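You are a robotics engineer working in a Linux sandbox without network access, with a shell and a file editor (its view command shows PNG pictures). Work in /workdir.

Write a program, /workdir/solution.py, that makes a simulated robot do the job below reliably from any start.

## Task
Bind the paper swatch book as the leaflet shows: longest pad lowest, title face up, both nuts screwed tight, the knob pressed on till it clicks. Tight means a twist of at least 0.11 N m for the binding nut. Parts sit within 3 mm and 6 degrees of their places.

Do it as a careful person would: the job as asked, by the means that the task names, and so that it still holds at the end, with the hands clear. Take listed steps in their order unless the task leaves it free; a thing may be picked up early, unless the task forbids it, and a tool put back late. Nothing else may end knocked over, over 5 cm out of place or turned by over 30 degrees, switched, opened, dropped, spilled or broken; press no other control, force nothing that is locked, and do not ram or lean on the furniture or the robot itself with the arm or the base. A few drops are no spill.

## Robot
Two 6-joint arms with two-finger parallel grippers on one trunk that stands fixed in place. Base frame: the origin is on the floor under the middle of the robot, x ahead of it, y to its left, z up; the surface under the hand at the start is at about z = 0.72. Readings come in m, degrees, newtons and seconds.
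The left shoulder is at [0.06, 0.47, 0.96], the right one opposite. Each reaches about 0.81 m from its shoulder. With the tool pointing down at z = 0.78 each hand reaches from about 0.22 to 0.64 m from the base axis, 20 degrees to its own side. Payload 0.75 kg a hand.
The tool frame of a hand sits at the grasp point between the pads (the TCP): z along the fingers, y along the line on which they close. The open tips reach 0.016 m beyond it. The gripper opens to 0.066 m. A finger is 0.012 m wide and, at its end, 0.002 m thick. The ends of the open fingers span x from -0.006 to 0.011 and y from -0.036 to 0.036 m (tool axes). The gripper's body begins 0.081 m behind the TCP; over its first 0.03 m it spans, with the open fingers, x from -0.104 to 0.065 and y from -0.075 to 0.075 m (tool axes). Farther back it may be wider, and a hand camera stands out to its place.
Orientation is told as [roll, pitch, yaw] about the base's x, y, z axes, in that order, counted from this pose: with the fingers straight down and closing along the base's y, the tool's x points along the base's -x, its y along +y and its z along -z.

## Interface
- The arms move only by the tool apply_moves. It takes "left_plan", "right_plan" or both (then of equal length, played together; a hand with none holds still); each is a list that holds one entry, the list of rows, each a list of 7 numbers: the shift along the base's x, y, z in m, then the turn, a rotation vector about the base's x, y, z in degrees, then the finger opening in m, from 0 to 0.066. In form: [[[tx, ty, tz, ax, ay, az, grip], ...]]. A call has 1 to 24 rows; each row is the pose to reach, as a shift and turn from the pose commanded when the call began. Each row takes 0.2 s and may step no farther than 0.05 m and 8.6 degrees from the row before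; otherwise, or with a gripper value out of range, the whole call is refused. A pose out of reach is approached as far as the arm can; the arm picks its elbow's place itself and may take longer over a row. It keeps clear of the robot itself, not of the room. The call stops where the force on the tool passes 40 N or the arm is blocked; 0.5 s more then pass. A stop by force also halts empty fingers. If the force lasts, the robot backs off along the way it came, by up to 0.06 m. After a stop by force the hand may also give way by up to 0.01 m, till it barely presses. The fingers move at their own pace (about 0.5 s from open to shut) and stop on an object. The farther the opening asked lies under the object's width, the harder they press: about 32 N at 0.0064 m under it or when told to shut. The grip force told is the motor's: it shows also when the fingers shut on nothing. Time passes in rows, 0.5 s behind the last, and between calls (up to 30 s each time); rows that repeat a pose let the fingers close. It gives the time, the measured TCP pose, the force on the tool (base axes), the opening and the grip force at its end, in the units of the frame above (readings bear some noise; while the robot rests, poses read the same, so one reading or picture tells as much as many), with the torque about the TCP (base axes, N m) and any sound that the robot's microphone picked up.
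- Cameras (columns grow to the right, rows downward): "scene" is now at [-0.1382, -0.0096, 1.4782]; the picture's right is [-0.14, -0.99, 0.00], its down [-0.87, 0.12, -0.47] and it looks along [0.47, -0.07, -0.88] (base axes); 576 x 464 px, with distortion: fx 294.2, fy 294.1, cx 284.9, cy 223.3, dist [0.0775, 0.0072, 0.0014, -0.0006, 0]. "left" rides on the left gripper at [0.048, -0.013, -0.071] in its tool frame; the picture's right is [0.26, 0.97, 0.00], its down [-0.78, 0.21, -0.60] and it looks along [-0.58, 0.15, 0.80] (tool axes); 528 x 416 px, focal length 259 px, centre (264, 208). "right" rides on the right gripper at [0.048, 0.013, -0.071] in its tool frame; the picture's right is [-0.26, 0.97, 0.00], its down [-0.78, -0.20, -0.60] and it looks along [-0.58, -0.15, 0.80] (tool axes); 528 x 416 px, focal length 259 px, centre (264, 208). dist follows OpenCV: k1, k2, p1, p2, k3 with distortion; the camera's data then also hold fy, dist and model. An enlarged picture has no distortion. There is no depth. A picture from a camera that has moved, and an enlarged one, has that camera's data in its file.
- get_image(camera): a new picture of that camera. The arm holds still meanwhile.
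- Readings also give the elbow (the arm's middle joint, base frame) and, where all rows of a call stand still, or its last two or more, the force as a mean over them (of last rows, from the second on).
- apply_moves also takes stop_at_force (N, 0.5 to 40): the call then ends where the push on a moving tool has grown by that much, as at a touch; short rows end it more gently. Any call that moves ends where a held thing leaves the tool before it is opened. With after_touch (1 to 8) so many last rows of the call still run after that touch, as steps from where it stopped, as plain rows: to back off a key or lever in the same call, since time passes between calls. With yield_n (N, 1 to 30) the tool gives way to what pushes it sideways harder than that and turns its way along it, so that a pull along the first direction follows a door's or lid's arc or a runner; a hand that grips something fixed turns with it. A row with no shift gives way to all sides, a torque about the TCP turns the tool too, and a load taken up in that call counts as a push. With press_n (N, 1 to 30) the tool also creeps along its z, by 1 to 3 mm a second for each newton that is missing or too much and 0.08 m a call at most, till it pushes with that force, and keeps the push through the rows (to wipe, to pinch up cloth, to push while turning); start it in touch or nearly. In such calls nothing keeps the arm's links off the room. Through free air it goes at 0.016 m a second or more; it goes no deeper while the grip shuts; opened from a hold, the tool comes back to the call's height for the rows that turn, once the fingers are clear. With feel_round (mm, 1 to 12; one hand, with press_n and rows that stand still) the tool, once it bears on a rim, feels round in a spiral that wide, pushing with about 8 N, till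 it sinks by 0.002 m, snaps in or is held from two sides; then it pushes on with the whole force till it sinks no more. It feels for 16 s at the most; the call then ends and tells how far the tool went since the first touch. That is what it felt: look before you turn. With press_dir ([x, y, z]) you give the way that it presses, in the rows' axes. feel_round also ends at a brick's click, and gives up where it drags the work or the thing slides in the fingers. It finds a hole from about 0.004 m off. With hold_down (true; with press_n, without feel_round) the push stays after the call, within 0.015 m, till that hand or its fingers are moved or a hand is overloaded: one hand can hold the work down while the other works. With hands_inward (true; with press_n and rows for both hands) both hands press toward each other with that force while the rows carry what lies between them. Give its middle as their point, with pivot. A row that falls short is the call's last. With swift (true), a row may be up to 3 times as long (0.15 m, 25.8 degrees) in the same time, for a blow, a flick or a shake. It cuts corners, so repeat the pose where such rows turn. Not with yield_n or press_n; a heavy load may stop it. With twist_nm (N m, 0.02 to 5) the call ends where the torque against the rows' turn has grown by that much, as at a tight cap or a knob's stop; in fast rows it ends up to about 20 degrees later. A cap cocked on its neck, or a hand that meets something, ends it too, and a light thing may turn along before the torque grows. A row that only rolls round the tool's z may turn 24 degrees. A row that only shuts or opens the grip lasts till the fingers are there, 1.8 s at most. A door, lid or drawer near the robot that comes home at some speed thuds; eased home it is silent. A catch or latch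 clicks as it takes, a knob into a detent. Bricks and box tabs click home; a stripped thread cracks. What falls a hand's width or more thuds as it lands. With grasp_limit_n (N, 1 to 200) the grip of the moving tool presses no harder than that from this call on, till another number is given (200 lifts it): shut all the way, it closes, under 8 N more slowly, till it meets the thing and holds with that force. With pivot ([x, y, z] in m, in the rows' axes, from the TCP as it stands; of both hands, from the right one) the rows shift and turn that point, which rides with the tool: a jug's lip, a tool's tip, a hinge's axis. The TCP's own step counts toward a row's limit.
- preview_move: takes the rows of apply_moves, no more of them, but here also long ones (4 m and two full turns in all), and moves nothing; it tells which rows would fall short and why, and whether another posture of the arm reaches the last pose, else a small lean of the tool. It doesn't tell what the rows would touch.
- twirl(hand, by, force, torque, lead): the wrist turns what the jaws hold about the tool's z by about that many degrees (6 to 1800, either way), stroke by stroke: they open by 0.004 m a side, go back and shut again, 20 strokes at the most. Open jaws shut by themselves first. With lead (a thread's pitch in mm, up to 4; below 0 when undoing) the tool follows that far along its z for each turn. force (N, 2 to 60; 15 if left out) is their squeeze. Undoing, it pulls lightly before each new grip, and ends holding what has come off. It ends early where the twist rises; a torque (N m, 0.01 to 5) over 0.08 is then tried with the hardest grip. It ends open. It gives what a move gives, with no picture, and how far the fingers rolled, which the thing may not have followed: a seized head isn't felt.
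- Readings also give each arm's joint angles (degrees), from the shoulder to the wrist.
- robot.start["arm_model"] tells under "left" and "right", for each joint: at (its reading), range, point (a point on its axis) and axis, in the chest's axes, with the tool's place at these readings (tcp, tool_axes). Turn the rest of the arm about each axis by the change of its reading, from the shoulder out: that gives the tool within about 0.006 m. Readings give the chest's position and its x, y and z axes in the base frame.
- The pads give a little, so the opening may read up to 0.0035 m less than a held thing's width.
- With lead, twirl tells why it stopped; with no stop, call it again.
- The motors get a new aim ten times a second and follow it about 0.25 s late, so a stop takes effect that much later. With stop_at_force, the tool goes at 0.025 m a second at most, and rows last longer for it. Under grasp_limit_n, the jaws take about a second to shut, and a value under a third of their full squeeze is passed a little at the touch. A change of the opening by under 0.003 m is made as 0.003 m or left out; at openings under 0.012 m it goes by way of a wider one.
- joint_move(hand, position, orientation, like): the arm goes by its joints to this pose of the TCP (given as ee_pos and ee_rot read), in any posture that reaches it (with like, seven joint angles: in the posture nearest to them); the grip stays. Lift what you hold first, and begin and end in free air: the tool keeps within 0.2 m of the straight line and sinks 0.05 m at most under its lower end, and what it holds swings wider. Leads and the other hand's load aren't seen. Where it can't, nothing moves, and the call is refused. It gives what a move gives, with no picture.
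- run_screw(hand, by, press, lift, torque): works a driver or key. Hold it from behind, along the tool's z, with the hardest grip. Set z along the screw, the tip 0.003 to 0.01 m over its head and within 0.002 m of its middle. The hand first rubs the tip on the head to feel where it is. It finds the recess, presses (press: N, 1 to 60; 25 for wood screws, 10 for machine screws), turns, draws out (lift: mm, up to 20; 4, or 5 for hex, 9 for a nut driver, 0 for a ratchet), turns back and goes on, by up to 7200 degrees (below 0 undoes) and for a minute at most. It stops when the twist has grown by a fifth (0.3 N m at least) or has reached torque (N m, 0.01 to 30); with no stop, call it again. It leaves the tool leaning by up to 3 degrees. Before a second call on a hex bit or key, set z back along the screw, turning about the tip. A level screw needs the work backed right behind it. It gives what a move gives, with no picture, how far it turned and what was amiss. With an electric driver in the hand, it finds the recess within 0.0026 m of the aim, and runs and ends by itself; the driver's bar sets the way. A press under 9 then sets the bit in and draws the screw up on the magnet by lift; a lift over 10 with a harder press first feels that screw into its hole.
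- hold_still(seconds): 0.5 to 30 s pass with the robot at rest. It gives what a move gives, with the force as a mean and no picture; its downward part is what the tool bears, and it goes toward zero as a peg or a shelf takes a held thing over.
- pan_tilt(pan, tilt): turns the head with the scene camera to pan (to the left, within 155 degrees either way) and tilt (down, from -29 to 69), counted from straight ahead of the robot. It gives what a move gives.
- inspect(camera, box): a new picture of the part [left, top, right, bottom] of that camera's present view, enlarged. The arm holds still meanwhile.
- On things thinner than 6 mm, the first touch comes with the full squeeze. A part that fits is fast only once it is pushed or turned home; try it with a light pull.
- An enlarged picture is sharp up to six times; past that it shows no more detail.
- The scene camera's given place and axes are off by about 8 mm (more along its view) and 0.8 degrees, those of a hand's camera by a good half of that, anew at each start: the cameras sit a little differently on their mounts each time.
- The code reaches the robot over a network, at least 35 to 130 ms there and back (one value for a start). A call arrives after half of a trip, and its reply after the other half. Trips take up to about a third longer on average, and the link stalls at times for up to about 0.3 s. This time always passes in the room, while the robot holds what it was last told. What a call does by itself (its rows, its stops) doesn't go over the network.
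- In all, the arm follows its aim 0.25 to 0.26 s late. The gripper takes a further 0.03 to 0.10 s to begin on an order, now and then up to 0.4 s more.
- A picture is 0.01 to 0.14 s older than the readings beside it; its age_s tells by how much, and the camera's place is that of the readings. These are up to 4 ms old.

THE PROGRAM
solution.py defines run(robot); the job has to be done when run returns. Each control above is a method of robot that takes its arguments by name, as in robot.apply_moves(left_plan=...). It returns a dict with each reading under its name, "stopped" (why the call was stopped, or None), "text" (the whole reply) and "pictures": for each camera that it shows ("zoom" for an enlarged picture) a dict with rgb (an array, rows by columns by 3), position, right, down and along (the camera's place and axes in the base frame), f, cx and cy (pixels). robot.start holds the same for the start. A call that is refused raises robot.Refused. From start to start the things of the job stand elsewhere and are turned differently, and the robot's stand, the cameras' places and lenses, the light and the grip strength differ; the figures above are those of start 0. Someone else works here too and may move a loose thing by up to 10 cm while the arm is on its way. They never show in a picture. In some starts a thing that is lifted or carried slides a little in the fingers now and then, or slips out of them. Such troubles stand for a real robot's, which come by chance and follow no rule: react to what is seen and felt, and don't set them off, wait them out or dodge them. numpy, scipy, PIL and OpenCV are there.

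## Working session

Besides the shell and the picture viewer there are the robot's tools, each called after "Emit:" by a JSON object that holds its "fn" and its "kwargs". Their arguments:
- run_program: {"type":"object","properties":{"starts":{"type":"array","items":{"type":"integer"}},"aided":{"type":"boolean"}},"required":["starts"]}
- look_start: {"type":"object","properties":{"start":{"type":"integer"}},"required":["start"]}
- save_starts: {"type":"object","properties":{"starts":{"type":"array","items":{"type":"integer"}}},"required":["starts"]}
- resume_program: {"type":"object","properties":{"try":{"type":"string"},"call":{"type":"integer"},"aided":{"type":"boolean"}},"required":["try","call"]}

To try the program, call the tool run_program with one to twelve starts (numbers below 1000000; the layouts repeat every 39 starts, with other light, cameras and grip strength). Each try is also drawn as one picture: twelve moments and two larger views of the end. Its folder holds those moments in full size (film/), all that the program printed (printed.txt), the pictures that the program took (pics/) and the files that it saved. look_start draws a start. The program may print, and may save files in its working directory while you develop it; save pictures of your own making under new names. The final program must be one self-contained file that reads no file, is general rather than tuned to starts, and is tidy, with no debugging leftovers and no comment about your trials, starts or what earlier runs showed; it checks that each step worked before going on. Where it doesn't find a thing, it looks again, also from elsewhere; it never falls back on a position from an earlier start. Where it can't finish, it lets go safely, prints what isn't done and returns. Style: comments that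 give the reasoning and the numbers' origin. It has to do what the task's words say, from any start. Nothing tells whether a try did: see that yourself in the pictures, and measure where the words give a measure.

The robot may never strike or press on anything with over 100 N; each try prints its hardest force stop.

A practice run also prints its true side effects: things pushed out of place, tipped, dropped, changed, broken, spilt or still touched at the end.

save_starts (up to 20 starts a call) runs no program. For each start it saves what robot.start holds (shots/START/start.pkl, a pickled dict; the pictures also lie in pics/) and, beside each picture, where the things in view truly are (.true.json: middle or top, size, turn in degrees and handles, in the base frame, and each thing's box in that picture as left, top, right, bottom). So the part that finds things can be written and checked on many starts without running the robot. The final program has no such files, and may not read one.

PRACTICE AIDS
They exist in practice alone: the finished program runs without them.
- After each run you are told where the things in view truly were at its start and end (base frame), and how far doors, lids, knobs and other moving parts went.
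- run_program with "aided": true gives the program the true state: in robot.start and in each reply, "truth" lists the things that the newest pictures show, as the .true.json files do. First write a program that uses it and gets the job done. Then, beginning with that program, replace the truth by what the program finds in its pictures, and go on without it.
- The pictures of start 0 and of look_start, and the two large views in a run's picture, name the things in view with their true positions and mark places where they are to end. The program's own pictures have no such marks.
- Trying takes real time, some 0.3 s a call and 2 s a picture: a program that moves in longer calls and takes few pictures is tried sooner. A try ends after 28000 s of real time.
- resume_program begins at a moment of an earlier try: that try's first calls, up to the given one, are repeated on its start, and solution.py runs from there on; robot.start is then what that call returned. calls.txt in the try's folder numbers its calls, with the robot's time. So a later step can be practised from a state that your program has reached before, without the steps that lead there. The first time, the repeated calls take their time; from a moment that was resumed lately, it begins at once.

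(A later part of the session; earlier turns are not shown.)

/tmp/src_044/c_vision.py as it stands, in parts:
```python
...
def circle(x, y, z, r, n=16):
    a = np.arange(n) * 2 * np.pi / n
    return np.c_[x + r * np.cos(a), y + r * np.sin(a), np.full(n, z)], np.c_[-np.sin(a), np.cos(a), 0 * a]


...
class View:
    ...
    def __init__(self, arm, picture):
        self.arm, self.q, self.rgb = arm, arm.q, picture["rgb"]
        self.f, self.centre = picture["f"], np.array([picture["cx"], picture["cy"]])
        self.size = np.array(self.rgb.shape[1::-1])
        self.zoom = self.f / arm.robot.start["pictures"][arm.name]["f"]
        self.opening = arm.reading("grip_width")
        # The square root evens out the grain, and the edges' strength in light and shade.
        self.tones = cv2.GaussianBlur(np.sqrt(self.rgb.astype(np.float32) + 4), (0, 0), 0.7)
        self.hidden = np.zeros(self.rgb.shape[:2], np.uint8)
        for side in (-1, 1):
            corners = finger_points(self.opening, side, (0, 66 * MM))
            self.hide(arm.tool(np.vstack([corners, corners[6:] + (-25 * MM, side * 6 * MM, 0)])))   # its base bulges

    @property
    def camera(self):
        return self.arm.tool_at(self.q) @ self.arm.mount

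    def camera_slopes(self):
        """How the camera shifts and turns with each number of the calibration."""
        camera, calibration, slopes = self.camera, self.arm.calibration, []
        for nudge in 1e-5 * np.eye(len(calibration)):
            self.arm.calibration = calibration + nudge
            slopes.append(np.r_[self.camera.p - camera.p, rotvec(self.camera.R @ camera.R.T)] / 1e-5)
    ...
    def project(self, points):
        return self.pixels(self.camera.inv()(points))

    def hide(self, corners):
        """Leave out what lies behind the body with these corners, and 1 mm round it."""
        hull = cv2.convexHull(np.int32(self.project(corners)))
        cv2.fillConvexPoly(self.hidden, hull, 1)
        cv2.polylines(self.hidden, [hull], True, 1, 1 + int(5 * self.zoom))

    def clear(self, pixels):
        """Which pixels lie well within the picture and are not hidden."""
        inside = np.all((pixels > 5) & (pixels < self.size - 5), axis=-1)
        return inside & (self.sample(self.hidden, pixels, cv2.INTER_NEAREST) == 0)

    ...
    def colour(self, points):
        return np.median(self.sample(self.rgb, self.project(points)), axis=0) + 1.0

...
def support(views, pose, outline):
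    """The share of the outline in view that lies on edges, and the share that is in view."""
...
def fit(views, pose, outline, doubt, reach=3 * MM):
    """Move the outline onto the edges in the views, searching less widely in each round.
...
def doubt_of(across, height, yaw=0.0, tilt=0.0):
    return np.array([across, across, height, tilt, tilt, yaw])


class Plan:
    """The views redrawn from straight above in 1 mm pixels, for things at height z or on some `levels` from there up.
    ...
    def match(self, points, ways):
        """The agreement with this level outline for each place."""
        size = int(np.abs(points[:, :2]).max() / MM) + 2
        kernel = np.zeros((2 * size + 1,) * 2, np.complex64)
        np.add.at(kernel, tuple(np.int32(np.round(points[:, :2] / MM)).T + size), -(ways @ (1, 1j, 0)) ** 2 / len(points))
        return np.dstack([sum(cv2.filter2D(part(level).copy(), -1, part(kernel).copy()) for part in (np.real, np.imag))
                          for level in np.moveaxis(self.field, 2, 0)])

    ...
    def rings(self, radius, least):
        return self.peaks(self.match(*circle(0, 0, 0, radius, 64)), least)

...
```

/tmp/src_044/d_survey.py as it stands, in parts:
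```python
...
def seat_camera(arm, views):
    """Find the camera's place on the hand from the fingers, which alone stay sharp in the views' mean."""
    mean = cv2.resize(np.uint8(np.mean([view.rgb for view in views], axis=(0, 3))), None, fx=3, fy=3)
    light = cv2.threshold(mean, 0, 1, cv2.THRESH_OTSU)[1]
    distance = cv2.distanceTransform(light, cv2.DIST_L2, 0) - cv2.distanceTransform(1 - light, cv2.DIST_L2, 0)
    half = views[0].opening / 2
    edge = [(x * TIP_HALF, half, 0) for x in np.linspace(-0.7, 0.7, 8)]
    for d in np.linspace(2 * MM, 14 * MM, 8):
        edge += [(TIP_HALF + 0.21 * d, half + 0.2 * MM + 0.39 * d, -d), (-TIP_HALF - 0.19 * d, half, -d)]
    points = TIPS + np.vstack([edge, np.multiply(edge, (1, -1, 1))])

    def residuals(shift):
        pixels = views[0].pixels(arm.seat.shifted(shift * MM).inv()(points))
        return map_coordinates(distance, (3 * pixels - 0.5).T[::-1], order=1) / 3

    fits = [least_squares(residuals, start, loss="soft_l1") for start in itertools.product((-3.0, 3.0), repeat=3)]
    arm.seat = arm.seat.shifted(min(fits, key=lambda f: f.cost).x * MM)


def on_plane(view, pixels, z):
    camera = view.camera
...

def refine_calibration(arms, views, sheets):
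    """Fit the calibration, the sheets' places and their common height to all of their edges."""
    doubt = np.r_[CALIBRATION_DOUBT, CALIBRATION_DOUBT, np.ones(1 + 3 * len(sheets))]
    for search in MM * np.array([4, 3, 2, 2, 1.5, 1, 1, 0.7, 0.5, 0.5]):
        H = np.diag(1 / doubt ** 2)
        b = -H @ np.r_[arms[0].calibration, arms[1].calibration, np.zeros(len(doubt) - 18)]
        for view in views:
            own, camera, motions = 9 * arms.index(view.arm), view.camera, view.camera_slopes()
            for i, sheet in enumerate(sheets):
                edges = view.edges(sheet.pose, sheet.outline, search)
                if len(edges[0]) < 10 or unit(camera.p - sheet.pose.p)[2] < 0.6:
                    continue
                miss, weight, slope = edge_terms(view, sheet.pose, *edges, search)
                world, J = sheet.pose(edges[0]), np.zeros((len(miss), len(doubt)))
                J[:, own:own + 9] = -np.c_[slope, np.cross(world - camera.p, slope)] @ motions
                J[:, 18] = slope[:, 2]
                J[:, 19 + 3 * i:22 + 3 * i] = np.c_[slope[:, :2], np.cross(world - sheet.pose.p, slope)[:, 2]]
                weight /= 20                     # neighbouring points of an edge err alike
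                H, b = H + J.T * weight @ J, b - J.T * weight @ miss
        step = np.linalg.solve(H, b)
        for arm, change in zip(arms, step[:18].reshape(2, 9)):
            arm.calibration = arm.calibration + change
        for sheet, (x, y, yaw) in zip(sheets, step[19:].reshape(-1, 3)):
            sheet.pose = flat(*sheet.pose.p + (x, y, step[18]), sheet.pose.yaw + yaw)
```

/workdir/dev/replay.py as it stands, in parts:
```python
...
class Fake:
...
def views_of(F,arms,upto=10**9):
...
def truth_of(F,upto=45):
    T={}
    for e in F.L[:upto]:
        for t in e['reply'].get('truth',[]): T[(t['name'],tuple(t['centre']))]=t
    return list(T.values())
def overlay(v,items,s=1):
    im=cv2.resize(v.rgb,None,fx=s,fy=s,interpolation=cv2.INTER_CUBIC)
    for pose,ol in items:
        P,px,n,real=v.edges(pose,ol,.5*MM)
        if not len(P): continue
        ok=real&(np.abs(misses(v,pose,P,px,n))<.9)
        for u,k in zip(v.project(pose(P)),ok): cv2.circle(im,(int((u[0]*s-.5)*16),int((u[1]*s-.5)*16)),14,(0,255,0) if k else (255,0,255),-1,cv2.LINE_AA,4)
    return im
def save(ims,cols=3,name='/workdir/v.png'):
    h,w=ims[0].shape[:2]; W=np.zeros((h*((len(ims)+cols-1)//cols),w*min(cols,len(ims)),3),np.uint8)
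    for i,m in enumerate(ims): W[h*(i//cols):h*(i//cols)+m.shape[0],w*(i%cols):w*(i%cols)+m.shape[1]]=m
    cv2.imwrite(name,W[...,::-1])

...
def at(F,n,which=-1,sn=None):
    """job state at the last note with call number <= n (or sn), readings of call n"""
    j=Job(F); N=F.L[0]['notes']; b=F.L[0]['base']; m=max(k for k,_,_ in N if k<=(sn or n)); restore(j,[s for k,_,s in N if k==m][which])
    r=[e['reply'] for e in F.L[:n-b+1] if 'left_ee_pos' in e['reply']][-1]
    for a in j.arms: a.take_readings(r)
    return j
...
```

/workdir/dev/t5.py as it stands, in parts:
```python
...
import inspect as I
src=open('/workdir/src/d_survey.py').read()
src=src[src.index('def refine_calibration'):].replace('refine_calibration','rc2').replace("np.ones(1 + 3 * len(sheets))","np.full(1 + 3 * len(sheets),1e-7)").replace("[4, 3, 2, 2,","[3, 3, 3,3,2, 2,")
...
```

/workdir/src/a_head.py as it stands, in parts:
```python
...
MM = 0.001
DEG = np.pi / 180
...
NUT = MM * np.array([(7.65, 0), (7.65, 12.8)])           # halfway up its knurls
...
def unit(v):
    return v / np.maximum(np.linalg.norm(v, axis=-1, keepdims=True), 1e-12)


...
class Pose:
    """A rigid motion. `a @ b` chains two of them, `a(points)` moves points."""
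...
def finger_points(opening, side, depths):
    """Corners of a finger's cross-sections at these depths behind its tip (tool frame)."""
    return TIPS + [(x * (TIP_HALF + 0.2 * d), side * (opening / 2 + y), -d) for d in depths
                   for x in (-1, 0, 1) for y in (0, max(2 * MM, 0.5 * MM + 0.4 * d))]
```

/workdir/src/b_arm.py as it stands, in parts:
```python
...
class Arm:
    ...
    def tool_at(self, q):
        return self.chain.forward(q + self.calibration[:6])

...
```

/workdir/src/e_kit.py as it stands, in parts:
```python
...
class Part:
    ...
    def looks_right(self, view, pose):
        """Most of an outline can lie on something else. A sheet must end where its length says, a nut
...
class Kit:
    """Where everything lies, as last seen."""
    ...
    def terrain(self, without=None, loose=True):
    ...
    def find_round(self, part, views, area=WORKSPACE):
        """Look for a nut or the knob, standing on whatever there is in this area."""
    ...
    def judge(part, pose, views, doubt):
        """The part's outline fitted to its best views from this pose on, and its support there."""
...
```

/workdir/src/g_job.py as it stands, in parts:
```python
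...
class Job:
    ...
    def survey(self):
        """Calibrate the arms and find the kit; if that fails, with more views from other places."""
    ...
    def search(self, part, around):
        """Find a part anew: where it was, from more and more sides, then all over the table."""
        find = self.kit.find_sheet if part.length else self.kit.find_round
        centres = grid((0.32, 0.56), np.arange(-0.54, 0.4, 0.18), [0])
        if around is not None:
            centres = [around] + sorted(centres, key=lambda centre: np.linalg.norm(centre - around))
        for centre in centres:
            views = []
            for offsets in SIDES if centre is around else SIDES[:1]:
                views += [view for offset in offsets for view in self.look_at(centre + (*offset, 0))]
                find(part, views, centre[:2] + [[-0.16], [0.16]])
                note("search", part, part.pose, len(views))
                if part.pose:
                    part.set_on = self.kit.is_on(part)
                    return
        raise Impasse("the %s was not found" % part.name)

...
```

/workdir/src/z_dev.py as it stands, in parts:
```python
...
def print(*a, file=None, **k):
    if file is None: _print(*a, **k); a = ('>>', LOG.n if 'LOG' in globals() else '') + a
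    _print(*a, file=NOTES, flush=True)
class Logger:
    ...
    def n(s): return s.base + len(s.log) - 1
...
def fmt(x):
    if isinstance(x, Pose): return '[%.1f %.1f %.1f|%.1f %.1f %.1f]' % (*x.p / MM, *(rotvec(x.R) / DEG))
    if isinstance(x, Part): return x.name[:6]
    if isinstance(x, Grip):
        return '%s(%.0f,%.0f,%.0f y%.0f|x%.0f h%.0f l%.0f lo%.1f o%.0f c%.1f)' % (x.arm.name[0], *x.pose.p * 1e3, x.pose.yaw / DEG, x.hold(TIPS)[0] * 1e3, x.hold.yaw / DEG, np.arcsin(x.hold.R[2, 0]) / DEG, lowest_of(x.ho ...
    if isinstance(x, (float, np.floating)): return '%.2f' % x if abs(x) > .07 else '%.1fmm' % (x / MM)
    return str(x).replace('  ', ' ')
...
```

```bash
cd /workdir; grep -E "search" runs/047_start22/notes.txt | head -40; for r in $(ls runs | grep ^047); do echo $r $(grep -c search runs/$r/notes.txt); done; cat tt.txt | head -60
```

```text
52 search second None 3
58 search second None 3
64 search second None 3
70 search second None 3
76 search second None 3
85 search second None 3
94 search second None 3
100 search second None 3
106 search second None 3
112 search second None 3
121 search second None 3
127 search second None 3
136 search knob None 3
142 search knob None 3
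148 search knob None 3
154 search knob None 3
160 search knob None 3
169 search knob None 3
178 search knob [485.8 -488.4 731.1|0.0 -0.0 0.0] 3
739 search second None 3
745 search second None 3
751 search second None 3
757 search second None 3
763 search second None 3
772 search second None 3
781 search second None 3
787 search second None 3
793 search second None 3
799 search second [678.2 -144.5 723.0|0.0 0.0 -0.0] 3
047_start15 0
047_start18 2
047_start21 0
047_start22 29
047_start25 0
047_start28 0
047_start29 2
047_start30 7
047_start32 2
047_start34 2
047_start35 0
047_start38 0
== 0 [-8.0, 61.8] [0.3459, 0.075, 1.0344] [0.4411, -0.2719, 1.0046]
    front cover [0.516, -0.259, 0.74] [0.052, 0.068, 0.003] -90.0 0 [0.739, 0.742]
    spine strip [0.52, 0.097, 0.74] [0.052, 0.024, 0.003] -90.0 0 [0.739, 0.742]
    binding nut [0.431, -0.296, 0.735] [0.016, 0.016, 0.013] -164.0 0 [0.729, 0.742]
    binding nut [0.579, -0.422, 0.726] [0.016, 0.016, 0.013] 31.0 0 [0.72, 0.733]
    pull knob [0.478, -0.491, 0.737] [0.018, 0.018, 0.017] -32.0 0 [0.729, 0.746]
    posted back cover [0.39, -0.125, 0.758] [0.052, 0.172, 0.057] -90.0 0 [0.729, 0.786]
    swatch kit board [0.41, -0.125, 0.729] [0.74, 0.3, 0.019] -90.0 0 [0.72, 0.739]
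     L142:[0.341, 0.097]-90 L134:[0.337, -0.259]-90 L126:[0.333, -0.435]-90 L118:[0.329, 0.185]-90 L110:[0.325, 0.009]-90 L102:[0.321, -0.347]-90 L94:[0.503, 0.185]-90 L86:[0.507, 0.009]-90 L78:[0.511, -0.347]-90
== 1 [-1.8, 45.9] [0.3213, 0.1483, 1.061] [0.3239, -0.1395, 1.0263]
    front cover [0.516, -0.209, 0.74] [0.052, 0.068, 0.003] -90.0 0 [0.739, 0.742]
    spine strip [0.52, 0.147, 0.74] [0.052, 0.024, 0.003] -90.0 0 [0.739, 0.742]
    binding nut [0.58, 0.118, 0.726] [0.016, 0.016, 0.013] 155.0 0 [0.72, 0.733]
    binding nut [0.497, -0.08, 0.735] [0.016, 0.016, 0.013] -179.0 0 [0.729, 0.742]
    pull knob [0.579, -0.269, 0.728] [0.018, 0.018, 0.017] -6.0 0 [0.72, 0.737]
    posted back cover [0.39, -0.075, 0.758] [0.052, 0.172, 0.057] -90.0 0 [0.729, 0.786]
    swatch kit board [0.41, -0.075, 0.729] [0.74, 0.3, 0.019] -90.0 0 [0.72, 0.739]
     L142:[0.341, 0.147]-90 L134:[0.337, -0.209]-90 L126:[0.333, -0.385]-90 L118:[0.329, 0.235]-90 L110:[0.325, 0.059]-90 L102:[0.321, -0.297]-90 L94:[0.503, 0.235]-90 L86:[0.507, 0.059]-90 L78:[0.511, -0.297]-90
== 2 None [0.3646, 0.2034, 0.9808] [0.3443, -0.0721, 0.9606]
    front cover [0.516, -0.209, 0.74] [0.052, 0.068, 0.003] -90.0 0 [0.739, 0.742]
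    spine strip [0.52, 0.147, 0.74] [0.052, 0.024, 0.003] -90.0 0 [0.739, 0.742]
    binding nut [0.444, -0.341, 0.735] [0.016, 0.016, 0.013] 75.0 0 [0.729, 0.742]
    binding nut [0.579, 0.124, 0.726] [0.016, 0.016, 0.013] 89.0 0 [0.72, 0.733]
    posted back cover [0.39, -0.075, 0.758] [0.052, 0.172, 0.057] -90.0 0 [0.729, 0.786]
    swatch kit board [0.41, -0.075, 0.729] [0.74, 0.3, 0.019] -90.0 0 [0.72, 0.739]
     L142:[0.341, 0.147]-90 L134:[0.337, -0.209]-90 L126:[0.333, -0.385]-90 L118:[0.329, 0.235]-90 L110:[0.325, 0.059]-90 L102:[0.321, -0.297]-90 L94:[0.503, 0.235]-90 L86:[0.507, 0.059]-90 L78:[0.511, -0.297]-90
== 3 [7.6, 64.2] [0.386, 0.3356, 1.0504] [0.3779, -0.64, 0.9291]
    front cover [0.566, -0.159, 0.74] [0.052, 0.068, 0.003] -90.0 0 [0.739, 0.742]
    spine strip [0.57, 0.197, 0.74] [0.052, 0.024, 0.003] -90.0 0 [0.739, 0.742]
    binding nut [0.482, -0.11, 0.735] [0.016, 0.016, 0.013] 52.0 0 [0.729, 0.742]
    binding nut [0.516, 0.165, 0.735] [0.016, 0.016, 0.013] 178.0 0 [0.729, 0.742]
    pull knob [0.557, -0.363, 0.737] [0.018, 0.018, 0.017] 165.0 0 [0.729, 0.746]
    folded blue t-shirt [0.34, -0.797, 0.751] [0.189, 0.229, 0.021] -89.0 0 [0.738, 0.763]
    round stamp [0.51, -0.72, 0.736] [0.048, 0.048, 0.032] -90.0 0 [0.72, 0.752]
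     L142:[0.391, 0.197]-90 L134:[0.387, -0.159]-90 L126:[0.383, -0.335]-90 L118:[0.379, 0.285]-90 L110:[0.375, 0.109]-90 L102:[0.371, -0.247]-90 L94:[0.553, 0.285]-90 L86:[0.557, 0.109]-90 L78:[0.561, -0.247]-90
== 4 [-11.6, 57.2] [0.3541, 0.2223, 1.0606] [0.3275, -0.1316, 1.0569]
    front cover [0.516, -0.209, 0.74] [0.052, 0.068, 0.003] -90.0 0 [0.739, 0.742]
    spine strip [0.52, 0.147, 0.74] [0.052, 0.024, 0.003] -90.0 0 [0.739, 0.742]
    binding nut [0.576, 0.197, 0.726] [0.016, 0.016, 0.013] -23.0 0 [0.72, 0.733]
    binding nut [0.633, -0.105, 0.726] [0.016, 0.016, 0.013] -40.0 0 [0.72, 0.733]
    posted back cover [0.39, -0.075, 0.758] [0.052, 0.172, 0.057] -90.0 0 [0.729, 0.786]
    swatch kit board [0.41, -0.075, 0.729] [0.74, 0.3, 0.019] -90.0 0 [0.72, 0.739]
     L142:[0.341, 0.147]-90 L134:[0.337, -0.209]-90 L126:[0.333, -0.385]-90 L118:[0.329, 0.235]-90 L110:[0.325, 0.059]-90 L102:[0.321, -0.297]-90 L94:[0.503, 0.235]-90 L86:[0.507, 0.059]-90 L78:[0.511, -0.297]-90
== 5 [-4.1, 60.8] [0.3205, 0.1497, 1.0109] [0.3279, -0.1307, 1.044]
    front cover [0.516, -0.209, 0.74] [0.052, 0.068, 0.003] -90.0 0 [0.739, 0.742]
    spine strip [0.52, 0.147, 0.74] [0.052, 0.024, 0.003] -90.0 0 [0.739, 0.742]
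    binding nut [0.593, 0.043, 0.726] [0.016, 0.016, 0.013] 12.0 0 [0.72, 0.733]
    binding nut [0.65, -0.186, 0.726] [0.016, 0.016, 0.013] -26.0 0 [0.72, 0.733]
    pull knob [0.41, -0.275, 0.737] [0.018, 0.018, 0.017] -95.0 0 [0.729, 0.746]
    posted back cover [0.39, -0.075, 0.758] [0.052, 0.172, 0.057] -90.0 0 [0.729, 0.786]
    swatch kit board [0.41, -0.075, 0.729] [0.74, 0.3, 0.019] -90.0 0 [0.72, 0.739]
     L142:[0.341, 0.147]-90 L134:[0.337, -0.209]-90 L126:[0.333, -0.385]-90 L118:[0.329, 0.235]-90 L110:[0.325, 0.059]-90 L102:[0.321, -0.297]-90 L94:[0.503, 0.235]-90 L86:[0.507, 0.059]-90 L78:[0.511, -0.297]-90
== 6 [-14.5, 56.6] [0.3317, 0.1221, 0.9916] [0.3249, -0.1381, 1.0432]
    front cover [0.516, -0.259, 0.74] [0.052, 0.068, 0.003] -90.0 0 [0.739, 0.742]
    spine strip [0.52, 0.097, 0.74] [0.052, 0.024, 0.003] -90.0 0 [0.739, 0.742]
    binding nut [0.587, 0.009, 0.726] [0.016, 0.016, 0.013] -114.0 0 [0.72, 0.733]
    binding nut [0.58, -0.196, 0.726] [0.016, 0.016, 0.013] -124.0 0 [0.72, 0.733]
    pull knob [0.426, -0.457, 0.737] [0.018, 0.018, 0.017] 123.0 0 [0.729, 0.746]
    posted back cover [0.39, -0.125, 0.758] [0.052, 0.172, 0.057] -90.0 0 [0.729, 0.786]
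    swatch kit board [0.41, -0.125, 0.729] [0.74, 0.3, 0.019] -90.0 0 [0.72, 0.739]
```

```bash
cd /workdir; cat > dev/t46.py <<'E'
exec(open('/workdir/dev/replay.py').read())
F=Fake('047_start22')
j=at(F,52); 
V=views_of(F,{a.name:a for a in j.arms},128)
P=Pose((.6782,-.1445,.7215)); part=j.kit.nuts[1]
ims=[]
for v in V:
    u=v.project(P.p); steep=unit(v.camera.p-P.p)[2]
    if v.clear(u[None])[0]:
        sc,pose=Kit.judge(part,P,[v],doubt_of(4*MM,.5*MM))
        print(v.n,v.arm.name,'steep %.2f dist %.0f'%(steep,np.linalg.norm(v.camera.p-P.p)*1e3),u,'score %.2f'%sc,support([v],pose,part.outline),part.looks_right(v,pose))
        if steep>.5: ims.append(overlay(v,[(pose,part.outline)]))
save(ims[:9],3)
E
python3 dev/t46.py
```

```text
12 left steep 0.66 dist 436 [445.07  11.58] score 0.00 (np.float64(0.43902439024390244), 0.5466666666666666) False
14 left steep 0.59 dist 465 [518.55 135.54] score 0.00 (np.float64(0.4166666666666667), 0.3037974683544304) False
27 right steep 0.56 dist 448 [  9.03 215.16] score 0.00 (np.float64(0.6296296296296297), 0.3333333333333333) True
35 right steep 0.89 dist 299 [208.26  79.27] score 1.00 (np.float64(1.0), 1.0) True
112 right steep 0.82 dist 261 [492.86  49.07] score 1.00 (np.float64(1.0), 1.0) True
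```

View /workdir/v.png

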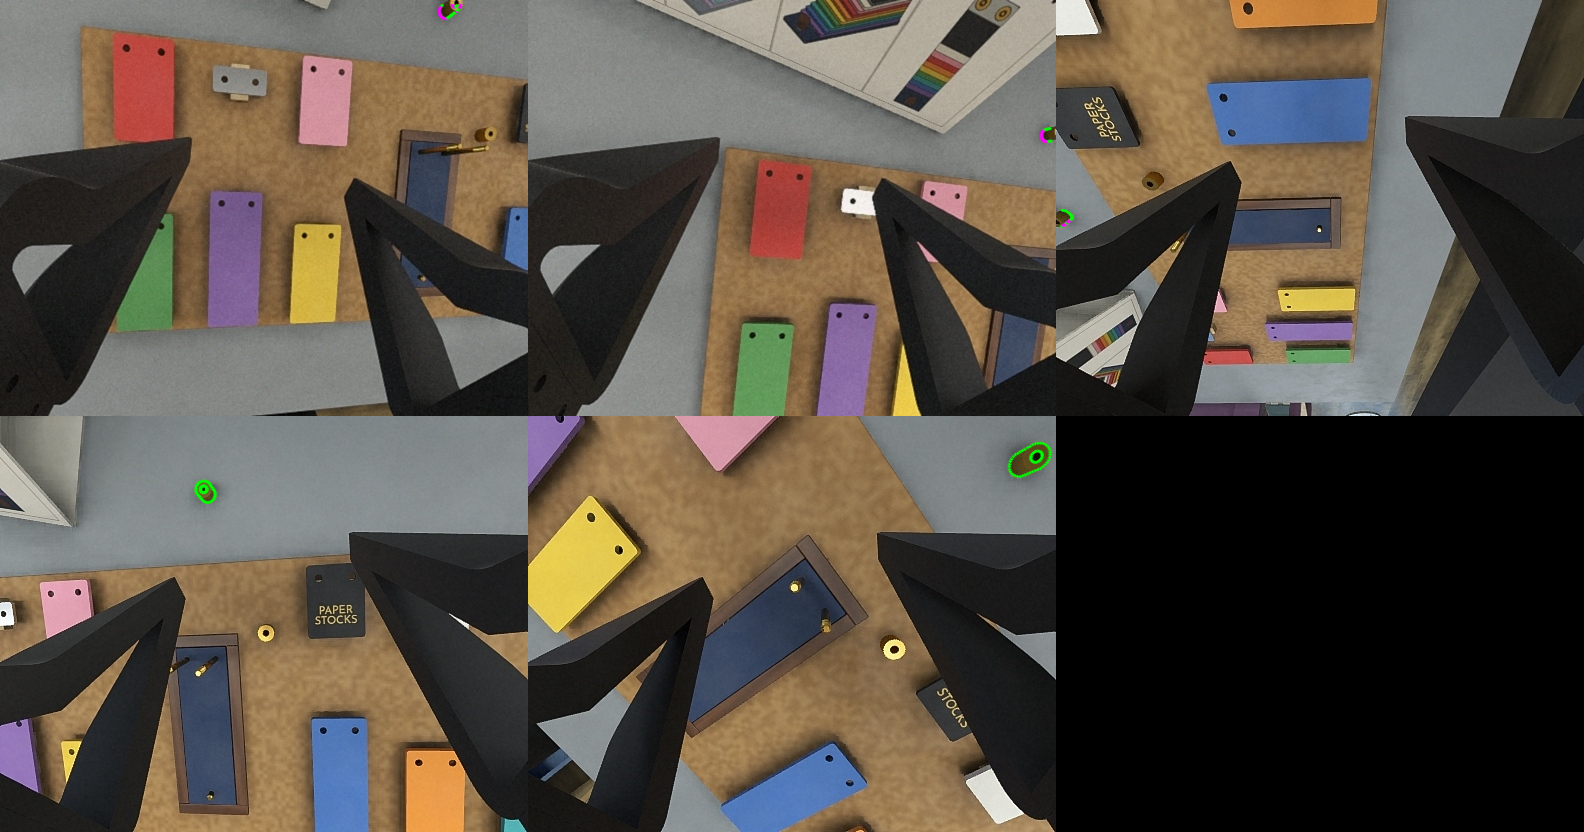

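```bash
cd /workdir; cat > dev/t46.py <<'E'
exec(open('/workdir/dev/replay.py').read())
F=Fake('047_start22')
j=at(F,52); k=j.kit
V=views_of(F,{a.name:a for a in j.arms},128)
S=[v for v in V if v.n<47]
print(len(S),k.terrain().tops[:2,2])
for name,P,part in (('nut',np.array((.6782,-.1445)),k.nuts[1]),('knob',np.array((.4858,-.4884)),k.knob)):
  for ground in k.terrain().tops[:2,2]:
    plan=Plan(S,ground+NUT[-1,1])
    sc=plan.match(*circle(0,0,0,part.radius,64))
    R=plan.rings(part.radius,.1)
    s=plan.at(sc,(R-plan.corner)/plan.CELL)
    d=np.linalg.norm(R[:,:2]-P,axis=1); i=d.argmin()
    print(name,ground,'rank',i,'d',d[i],'s',s[i],'top',s[:12])
    print(np.round(R[:10,:2],3).tolist())
    print([ (v.n,round(unit(v.camera.p-R[i])[2],2),round(support([v],Pose((*P,ground)),part.outline)[1],2),np.round(Kit.judge(part,Pose((*R[i,:2],ground)),[v],doubt_of(4*MM,.5*MM))[0],2)) for v in S if v.clear(v.project(R[i][None]))[0]])
E
python3 dev/t46.py
```

```text
20 [0.72 0.73]
nut 0.7224721544148345 rank 0 d 0.0002105252295144758 s 0.7907766 top [0.79 0.78 0.62 0.5  0.45 0.41 0.38 0.37 0.37 0.36 0.35 0.35]
[[0.678, -0.144], [0.489, -0.494], [0.536, -0.196], [0.486, -0.486], [0.433, -0.458], [0.433, -0.421], [0.761, 0.372], [0.77, 0.12], [0.765, 0.127], [0.773, 0.115]]
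[(20, np.float64(0.44), 0.64, np.int64(0)), (35, np.float64(0.88), 1.0, np.float64(1.0))]
nut 0.7314721544010878 rank 2 d 0.0044799402237057084 s 0.75140035 top [0.8  0.8  0.75 0.49 0.47 0.46 0.46 0.46 0.45 0.44 0.44 0.44]
[[0.537, -0.197], [0.487, -0.49], [0.675, -0.147], [0.764, 0.124], [0.433, -0.42], [0.443, -0.28], [0.433, -0.456], [0.41, -0.368], [0.443, -0.245], [0.454, 0.114]]
[(20, np.float64(0.43), 0.9, np.int64(0)), (35, np.float64(0.88), 1.0, np.float64(1.0))]
knob 0.7224721544148345 rank 0 d 0.005750402777165672 s 0.7847346 top [0.78 0.77 0.65 0.48 0.41 0.39 0.38 0.36 0.34 0.34 0.34 0.34]
[[0.488, -0.494], [0.676, -0.146], [0.537, -0.197], [0.433, -0.458], [0.435, -0.421], [0.762, 0.369], [0.689, 0.057], [0.769, 0.117], [0.766, 0.127], [0.739, 0.271]]
[(41, np.float64(0.92), 1.0, np.float64(1.0))]
knob 0.7314721544010878 rank 1 d 0.0018725770569324733 s 0.75187254 top [0.76 0.75 0.64 0.48 0.48 0.47 0.47 0.47 0.46 0.46 0.46 0.46]
[[0.672, -0.149], [0.486, -0.49], [0.536, -0.198], [0.434, -0.456], [0.443, -0.28], [0.684, 0.063], [0.567, 0.112], [0.455, 0.113], [0.421, -0.011], [0.589, -0.369]]
[(41, np.float64(0.92), 1.0, np.float64(1.0))]
```

```bash
cd /workdir; cat > dev/t46.py <<'E'
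exec(open('/workdir/dev/replay.py').read())
F=Fake('047_start22')
j=at(F,52); k=j.kit
V=views_of(F,{a.name:a for a in j.arms},128)
S=[v for v in V if v.n<47]
print([fmt(p.pose) for p in k.nuts+[k.knob]])
for p in k.nuts+[k.knob]: p.pose=None
def judge(part, pose, views, doubt):
        views = [view for view in views if unit(view.camera.p - pose.p)[2] > 0.55 and support([view], pose, part.outline)[1] > 0.6]
        views = sorted(views, key=lambda view: np.linalg.norm(view.camera.p - pose.p))[:4]
        if not views:
            return 0, pose
        p0=pose
        pose = fit(views, pose, part.outline, doubt)
        each = [(view, fit([view], pose, part.outline, np.minimum(doubt, doubt_of(MM, 0, DEG)), MM)) for view in views]
        sc=[support([view], own, part.outline)[0] * part.looks_right(view, own) for view, own in each]
        if max(sc)>.5: print(part.name,fmt(p0),[(v.n,int(np.linalg.norm(v.camera.p-pose.p)*1e3),round(float(unit(v.camera.p - pose.p)[2]),2),round(float(s),2)) for v,s in zip(views,sc)])
        return np.median(sc), pose
Kit.judge=staticmethod(judge)
for p in k.nuts+[k.knob]: k.find_round(p,S); print('->',p.name,fmt(p.pose))
E
python3 dev/t46.py
```

```text
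['[536.9 -196.9 731.4|0.0 0.0 0.0]', 'None', 'None']
first nut [678.3 -144.3 722.5|0.0 0.0 0.0] [(35, 298, 0.89, 1.0)]
first nut [537.0 -197.1 731.5|0.0 0.0 0.0] [(35, 260, 0.99, 0.84), (33, 287, 0.93, 0.98), (37, 304, 0.95, 0.97), (27, 328, 0.74, 1.0)]
-> first nut [678.4 -144.4 722.6|-0.0 0.0 0.0]
second nut [537.0 -197.1 731.5|0.0 0.0 0.0] [(35, 260, 0.99, 0.84), (33, 287, 0.93, 0.98), (37, 304, 0.95, 0.97), (27, 328, 0.74, 1.0)]
-> second nut [536.8 -196.9 731.4|0.0 0.0 0.0]
knob [769.2 116.8 722.5|0.0 0.0 0.0] [(14, 353, 0.78, 0.0), (18, 440, 0.65, 0.0), (20, 519, 0.57, 0.75)]
knob [486.1 -490.2 731.5|0.0 0.0 0.0] [(41, 301, 0.93, 1.0)]
-> knob [485.8 -488.5 731.6|0.0 -0.0 0.0]
```

```bash
cd /workdir; ls runs/047_start22 runs/047_start22/pics | head -30; ls runs/047_start22/pics | wc -l; head -30 runs/047_start22/notes.txt | cut -c1-150; head -60 runs/047_start22/calls.txt | cut -c1-100 | tail -22
```

```text
runs/047_start22:
calls.txt
film
film.png
log.pkl
notes.txt
pics
printed.txt
solution.py

runs/047_start22/pics:
000_left.json
000_left.png
000_right.json
000_right.png
000_scene.json
000_scene.png
005_left.json
005_left.png
008_left.json
008_left.png
010_left.json
010_left.png
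012_left.json
012_left.png
014_left.json
014_left.png
017_left.json
017_left.png
019_left.json
434
52 search second None 3
58 search second None 3
64 search second None 3
70 search second None 3
76 search second None 3
85 search second None 3
94 search second None 3
100 search second None 3
106 search second None 3
112 search second None 3
121 search second None 3
127 search second None 3
136 search knob None 3
142 search knob None 3
148 search knob None 3
154 search knob None 3
160 search knob None 3
169 search knob None 3
178 search knob [485.8 -488.4 731.1|0.0 -0.0 0.0] 3
178 plan 142 mm l(451,95,741 y-1|x-80 h0 l35 lo-2.5 o66 c0.0) l(409,-187,737 y-90|x-80 h0 l35 lo-2.5 o66 c1.1)
184 confirm 142 mm [450.2 96.6 742.0|-0.0 -0.0 -0.5] 0.92
186 confirm 142 mm [450.3 96.3 741.7|-0.0 -0.0 -0.6] 0.99
188 confirm 142 mm [450.2 96.3 741.2|-0.0 -0.0 -0.6] 1.00
190 grip 142 mm 50.8mm [-1.2 3.4 -1.1|0.7 0.2 -0.1]
194 held 142 mm [405.9 -188.9 756.2|0.1 -0.4 -90.6] 1.00 [1.8 -0.2 1.0|0.2 -0.5 0.0]
206 plan 142 mm r(409,-187,737 y-90|x-4 h0 l15 lo-2.5 o66 c0.0) r(513,-128,741 y-0|x-4 h0 l15 lo-2.5 o66 c0.0)
212 confirm 142 mm [408.1 -188.6 738.3|-0.0 -0.0 -90.3] 0.96
214 confirm 142 mm [408.1 -188.5 737.9|-0.0 -0.0 -90.4] 0.97
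216 confirm 142 mm [408.1 -188.3 738.3|-0.0 -0.0 -90.4] 0.95
218 grip 142 mm 51.2mm [1.2 -2.3 0.7|-0.4 -0.1 0.2]
39 36.6 s get_image
40 37.8 s joint_move
41 37.9 s get_image
42 39.1 s joint_move
43 39.2 s get_image
44 40.6 s joint_move
45 76.0 s apply_moves
46 81.4 s apply_moves
47 83.6 s apply_moves
48 83.7 s get_image
49 86.9 s apply_moves
50 87.0 s get_image
51 91.8 s apply_moves
52 91.9 s get_image
53 96.0 s apply_moves
54 96.1 s get_image
55 98.5 s apply_moves
56 98.6 s get_image
57 102.0 s apply_moves
58 102.1 s get_image
59 106.3 s apply_moves
60 106.4 s get_image
```

```bash
cd /workdir; cat >> dev/replay.py <<'E'
def exact(F,d,upto=60):
    "swap in the lossless pictures"
    for i,e in enumerate(F.L[1:upto],1):
        for nm,p in e['reply'].get('pictures',{}).items():
            g=glob.glob('/workdir/runs/%s/pics/%03d_%s.png'%(d,i+F.L[0]['base'],nm))
            if g: p['rgb']=np.ascontiguousarray(cv2.imread(g[0])[...,::-1])
E
cat > dev/t46.py <<'E'
exec(open('/workdir/dev/replay.py').read())
d=sys.argv[1]
F=Fake(d); exact(F,d)
def judge(part, pose, views, doubt):
        views = [view for view in views if unit(view.camera.p - pose.p)[2] > 0.55 and support([view], pose, part.outline)[1] > 0.6]
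        views = sorted(views, key=lambda view: np.linalg.norm(view.camera.p - pose.p))[:4]
        if not views:
            return 0, pose
        p0=pose
        pose = fit(views, pose, part.outline, doubt)
        each = [(view, fit([view], pose, part.outline, np.minimum(doubt, doubt_of(MM, 0, DEG)), MM)) for view in views]
        sc=[support([view], own, part.outline)[0] * part.looks_right(view, own) for view, own in each]
        if max(support([view], own, part.outline)[0] for view,own in each)>.8: print(part.name,fmt(p0),[(int(np.linalg.norm(v.camera.p-pose.p)*1e3),round(float(unit(v.camera.p - pose.p)[2]),2),round(float(support([v], own, part.outline)[0]),2),[v.colour(own(circle(0, 0, part.height, r)[0])).tolist() for r in (5.5*MM,MM)]) for (v,own) in each])
        return np.median(sc), pose
Kit.judge=staticmethod(judge)
j=Job(F); j.survey(); k=j.kit
print([fmt(p.pose) for p in k.nuts+[k.knob]])
E
python3 dev/t46.py 047_start22
```

```text
first nut [673.5 -142.3 720.9|0.0 0.0 0.0] [(297, 0.9, 1.0, [[115.5, 92.5, 42.5], [27.5, 19.0, 1.5]]), (382, 0.73, 0.6, [[119.5, 99.5, 51.5], [34.0, 21.0, 5.0]]), (447, 0.65, 0.24, [[52.0, 53.0, 52.0], [52.5, 55.0, 55.0]])]
first nut [534.1 -195.4 729.9|0.0 0.0 0.0] [(259, 0.99, 0.88, [[236.5, 202.0, 98.5], [31.0, 15.0, 1.0]]), (287, 0.93, 0.95, [[185.0, 151.0, 68.0], [45.5, 29.5, 8.5]]), (303, 0.95, 0.97, [[171.5, 140.0, 65.0], [33.5, 18.0, 3.0]]), (328, 0.74, 1.0, [[102.0, 81.5, 37.5], [18.5, 6.0, 2.0]])]
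second nut [673.5 -142.3 720.9|0.0 0.0 0.0] [(297, 0.9, 1.0, [[115.5, 92.5, 42.5], [27.5, 19.0, 1.5]]), (382, 0.73, 0.6, [[119.5, 99.5, 51.5], [34.0, 21.0, 5.0]]), (447, 0.65, 0.24, [[52.0, 53.0, 52.0], [52.5, 55.0, 55.0]])]
['[534.1 -195.4 729.4|0.0 0.0 -0.0]', 'None', 'None']
```

```bash
cd /workdir; python3 - <<'E'
p='dev/replay.py'; s=open(p).read()
s=s[:s.index('def exact')]+'''def exact(F,d,upto=60):
    "swap in the lossless pictures"
    files=sorted(glob.glob('/workdir/runs/%s/pics/*.png'%d))[3:]; files=[f for f in files if 'scene' not in f]
    ims=[np.ascontiguousarray(cv2.imread(f)[...,::-1]) for f in files[:2*upto]]
    for i,e in enumerate(F.L[1:upto],1):
        for nm,p in e['reply'].get('pictures',{}).items():
            c=[(np.abs(m[::4,::4].astype(int)-p['rgb'][::4,::4]).mean(),k) for k,m in enumerate(ims) if m.shape==p['rgb'].shape]
            if min(c)[0]<3: p['rgb']=ims[min(c)[1]]
            else: print('no exact',i,min(c))
'''
open(p,'w').write(s)
E
python3 dev/t46.py 047_start22; head -12 runs/047_start22/calls.txt
```

```text
first nut [678.0 -144.3 722.5|0.0 0.0 0.0] [(298, 0.89, 1.0, [[116.5, 93.0, 39.0], [26.5, 19.5, 3.5]]), (383, 0.73, 0.61, [[124.5, 100.0, 48.5], [34.5, 21.0, 1.5]]), (449, 0.65, 0.36, [[60.0, 60.0, 57.0], [60.0, 61.0, 59.0]])]
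first nut [536.9 -197.1 731.5|0.0 0.0 0.0] [(260, 0.99, 0.86, [[239.5, 201.5, 91.5], [29.5, 14.5, 2.5]]), (287, 0.93, 0.95, [[186.5, 151.5, 65.0], [47.0, 28.5, 3.5]]), (304, 0.95, 0.97, [[172.0, 140.0, 60.5], [32.0, 18.5, 2.5]]), (328, 0.74, 1.0, [[101.5, 82.0, 36.0], [16.0, 6.0, 1.0]])]
second nut [678.0 -144.3 722.5|0.0 0.0 0.0] [(298, 0.89, 1.0, [[116.5, 93.0, 39.0], [26.5, 19.5, 3.5]]), (383, 0.73, 0.61, [[124.5, 100.0, 48.5], [34.5, 21.0, 1.5]]), (449, 0.65, 0.36, [[60.0, 60.0, 57.0], [60.0, 61.0, 59.0]])]
knob [486.3 -490.6 731.5|0.0 0.0 0.0] [(301, 0.9, 0.12, [[53.0, 54.0, 52.0], [52.5, 53.0, 52.0]]), (302, 0.93, 1.0, [[120.5, 98.5, 83.5], [111.0, 92.0, 80.5]])]
['[536.9 -196.9 731.4|0.0 0.0 0.0]', 'None', 'None']
1 3.4 s joint_move
2 6.5 s joint_move
3 9.5 s joint_move
4 9.6 s get_image
5 11.6 s joint_move
6 11.7 s get_image
7 13.2 s joint_move
8 13.3 s get_image
9 14.4 s joint_move
10 14.5 s get_image
11 15.7 s joint_move
12 15.8 s get_image
```

```bash
cd /workdir; python3 - <<'E'
p='src/c_vision.py'; s=open(p).read()
old=s[s.index("        self.hidden = np.zeros"):s.index("    @property\n    def camera(self)")]
new='''        self.hide_fingers()

'''
s=s.replace(old,new)
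s=s.replace('''    def clear(self, pixels):''','''    def hide_fingers(self):
        self.hidden = np.zeros(self.rgb.shape[:2], np.uint8)
        for side in (-1, 1):
            corners = finger_points(self.opening, side, (0, 66 * MM))
            bulge = corners[6:] + (-25 * MM, side * 6 * MM, 0)           # at the finger's base
            self.hide(self.arm.tool_at(self.q)(np.vstack([corners, bulge])))

    def clear(self, pixels):''')
open(p,'w').write(s)
p='src/d_survey.py'; s=open(p).read()
s=s.replace('''key=lambda f: f.cost).x * MM)
''','''key=lambda f: f.cost).x * MM)
    for view in views:
        view.hide_fingers()
''').replace("\n\n\n\ndef refine","\n\n\ndef refine")
open(p,'w').write(s)
E
python3 dev/t46.py 047_start22 | cut -c1-200
cat > dev/t47.py <<'E'
exec(open('/workdir/dev/replay.py').read())
F=Fake('047_start22')
j=at(F,52); 
V=views_of(F,{a.name:a for a in j.arms},128)
P=Pose((.6782,-.1445,.7215)); part=j.kit.nuts[1]
ims=[]
for v in V:
    if 100<v.n<113:
        print(v.n,v.arm.name,v.camera.p,v.camera.R[:,2],v.project(P.p)); ims.append(v.rgb)
save(ims[:9],3)
E
python3 dev/t47.py
```

```text
first nut [678.3 -144.2 722.5|0.0 0.0 0.0] [(298, 0.89, 1.0, [[116.5, 93.0, 39.0], [26.5, 19.5, 3.5]])]
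first nut [537.0 -197.0 731.5|0.0 0.0 0.0] [(260, 0.99, 0.88, [[239.5, 201.5, 91.5], [29.5, 14.5, 2.5]]), (287, 0.93, 0.98, [[186.5, 151.5, 65.0], [46.5, 28.5, 3.5]]), (304, 0.95, 0.97, [[172.0, 140.0
second nut [537.0 -197.0 731.5|0.0 0.0 0.0] [(260, 0.99, 0.88, [[239.5, 201.5, 91.5], [29.5, 14.5, 2.5]]), (287, 0.93, 0.98, [[186.5, 151.5, 65.0], [46.5, 28.5, 3.5]]), (304, 0.95, 0.97, [[172.0, 140.
knob [486.2 -490.0 731.5|0.0 0.0 0.0] [(301, 0.93, 1.0, [[120.5, 98.5, 83.5], [111.0, 92.0, 80.5]])]
['[678.4 -144.3 722.6|-0.0 0.0 0.0]', '[536.9 -196.8 731.5|0.0 0.0 0.0]', '[485.9 -488.4 731.7|0.0 -0.0 0.0]']
102 right [ 0.59 -0.22  0.95] [-0.23 -0.05 -0.97] [292.64  -6.2 ]
104 right [ 0.53 -0.15  0.94] [-0.24 -0.1  -0.97] [454.81  -9.73]
106 right [ 0.52 -0.29  0.94] [-0.24 -0.04 -0.97] [ 266.46 -179.55]
108 right [ 0.58 -0.1   0.95] [-0.21 -0.11 -0.97] [432.39 118.8 ]
110 right [ 0.52 -0.03  0.95] [-0.2  -0.13 -0.97] [541.9  176.04]
112 right [ 0.53 -0.11  0.94] [-0.23 -0.11 -0.97] [492.86  49.07]
```

View /workdir/v.png

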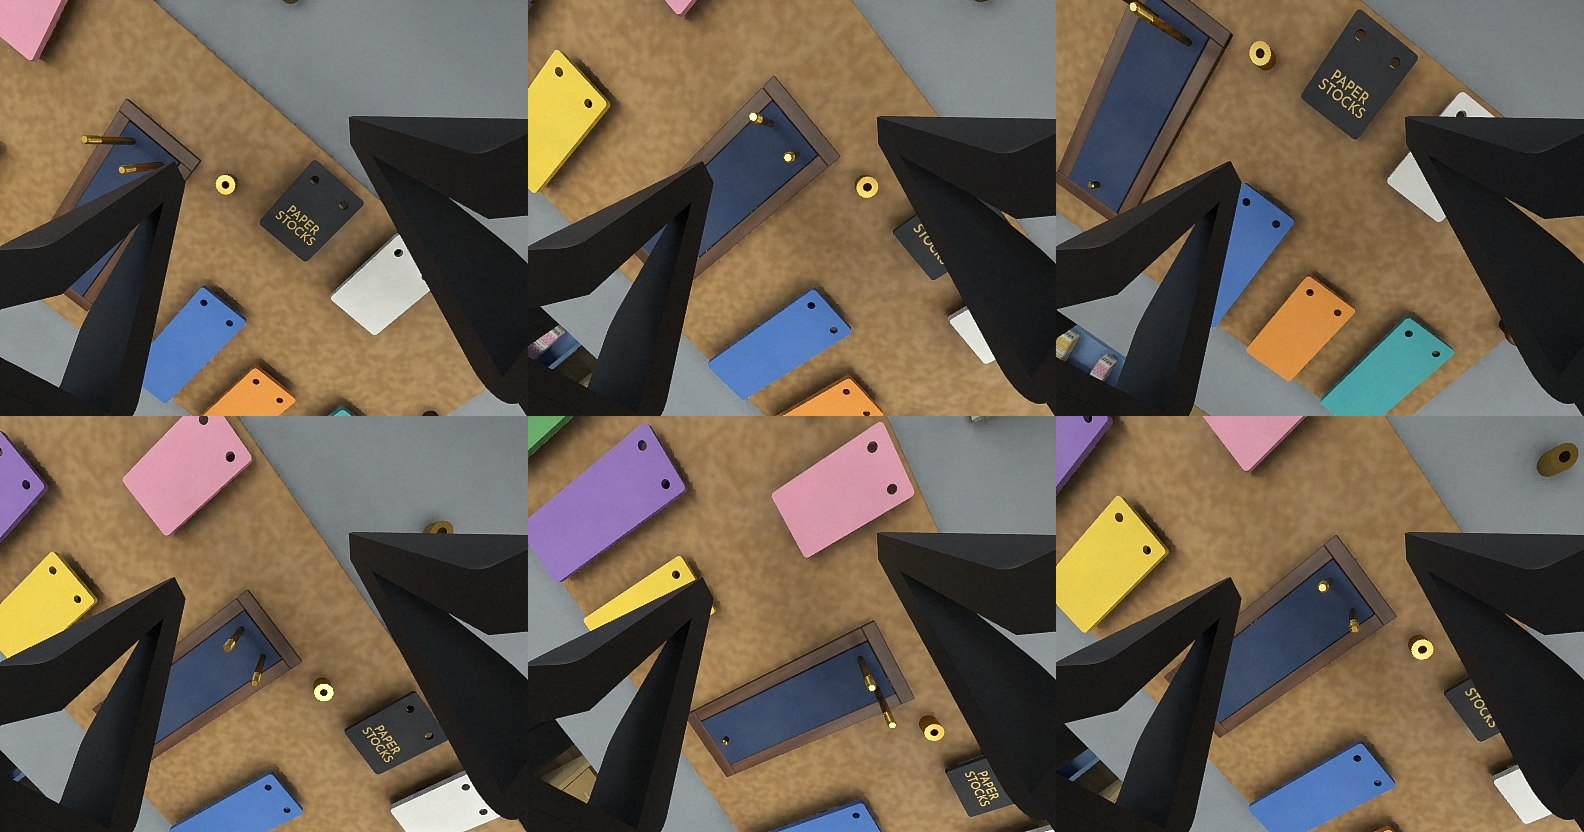

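```bash
cd /workdir; sed -i 's/centres = grid((0.32, 0.56), np.arange(-0.54, 0.4, 0.18), \[0\])/centres = grid((0.32, 0.48, 0.64), np.arange(-0.54, 0.4, 0.18), [0])/' src/g_job.py; grep -n "centres = grid" src/g_job.py
for r in $(ls runs | grep -vE "^04[456]"); do grep -H "no longer between" runs/$r/printed.txt; done | cut -c1-100
cat > dev/t48.py <<'E'
exec(open('/workdir/dev/replay.py').read())
class Stop(Exception): pass
for d in sys.argv[1:]:
    F=Fake(d); F.L=F.L[:60]; exact(F,d,46)
    T=truth_of(F,46)
    j=Job(F)
    try: j.survey()
    except Exception as e: print(d,'EXC',repr(e)[:80]); continue
    k=j.kit; out=[]
    for p in k.nuts+[k.knob]:
        c=[np.linalg.norm(np.array(t['centre'][:2])-p.pose.p[:2]) for t in T if ('nut' if 'nut' in p.name else 'knob') in t['name']] if p.pose else None
        out.append('None' if c is None else '%.0f'%(min(c+[9])*1e3))
    print(d,out,sum(not s.pose for s in k.sheets),flush=True)
E
(python3 dev/t48.py $(ls runs | grep -E "^047") > /tmp/a.txt &  python3 dev/t48.py $(ls runs | grep -E "^044") > /tmp/b.txt; wait); cat /tmp/a.txt /tmp/b.txt
```

```text
90:        centres = grid((0.32, 0.48, 0.64), np.arange(-0.54, 0.4, 0.18), [0])
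runs/041_start31/printed.txt:the 118 mm pad is no longer between the fingers; trying again
runs/043_start7/printed.txt:the spine strip is no longer between the fingers; trying again
runs/047_start18/printed.txt:the 118 mm pad is no longer between the fingers; trying again
runs/047_start18/printed.txt:the 78 mm pad is no longer between the fingers; trying again
runs/047_start32/printed.txt:the 142 mm pad is no longer between the fingers; trying again
runs/047_start32/printed.txt:the 102 mm pad is no longer between the fingers; trying again
runs/047_start34/printed.txt:the 86 mm pad is no longer between the fingers; trying again
047_start15 ['3', '3', '3'] 0
047_start18 ['7', '5', '6'] 0
047_start21 ['4', '4', '3'] 0
047_start22 ['5', '4', '5'] 0
047_start25 ['4', '4', '5'] 0
047_start28 ['9', '10', '10'] 0
047_start29 ['8', '10', '8'] 0
047_start30 ['3', '3', '6'] 0
047_start32 ['7', '8', '7'] 0
047_start34 ['6', '5', '6'] 0
047_start35 ['3', '4', '4'] 0
047_start38 ['3', '3', '2'] 0
044_start11 ['5', '4', '2'] 0
044_start13 ['10', '10', '13'] 0
044_start14 ['3', '2', '1'] 0
044_start16 ['11', '9', '4'] 0
044_start19 ['1', '1', '1'] 0
044_start22 ['6', '5', '5'] 0
044_start23 ['3', '3', '3'] 0
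044_start24 ['4', '6', '3'] 0
044_start26 ['8', '8', '9'] 0
044_start27 ['6', '6', '7'] 0
044_start33 ['1', '2', '2'] 0
044_start37 ['5', '3', '4'] 0grep: runs/002_start1/printed.txt: No such file or directory
```

```bash
cd /workdir; cat > build.sh <<'E'
#!/bin/sh
# ./build.sh [final | dev/file.py]
cd /workdir
if [ "$1" = final ]; then cat src/[a-y]_*.py | python3 dev/strip.py > solution.py; else cat src/[a-y]_*.py $1 src/z_dev.py > solution.py; fi
python3 -m py_compile solution.py && wc -l solution.py
E
cat > dev/strip.py <<'E'
import sys,re
s=sys.stdin.read()
s=re.sub(r'(?m)^ *note\(.*\)\n','',s)
s=re.sub(r'        def place\(\):\n.*\n\n','',s)
s=re.sub(r'\n{4,}','\n\n\n',s)
sys.stdout.write(s)
E
./build.sh final; grep -nE "note\(|place\(\)" solution.py; python3 -m pyflakes solution.py 2>&1 | head; cp -r src /tmp/src_048; ./build.sh dev/drop.py
```

```text
1644 solution.py
python3.13: No module named pyflakes
1778 solution.py
```

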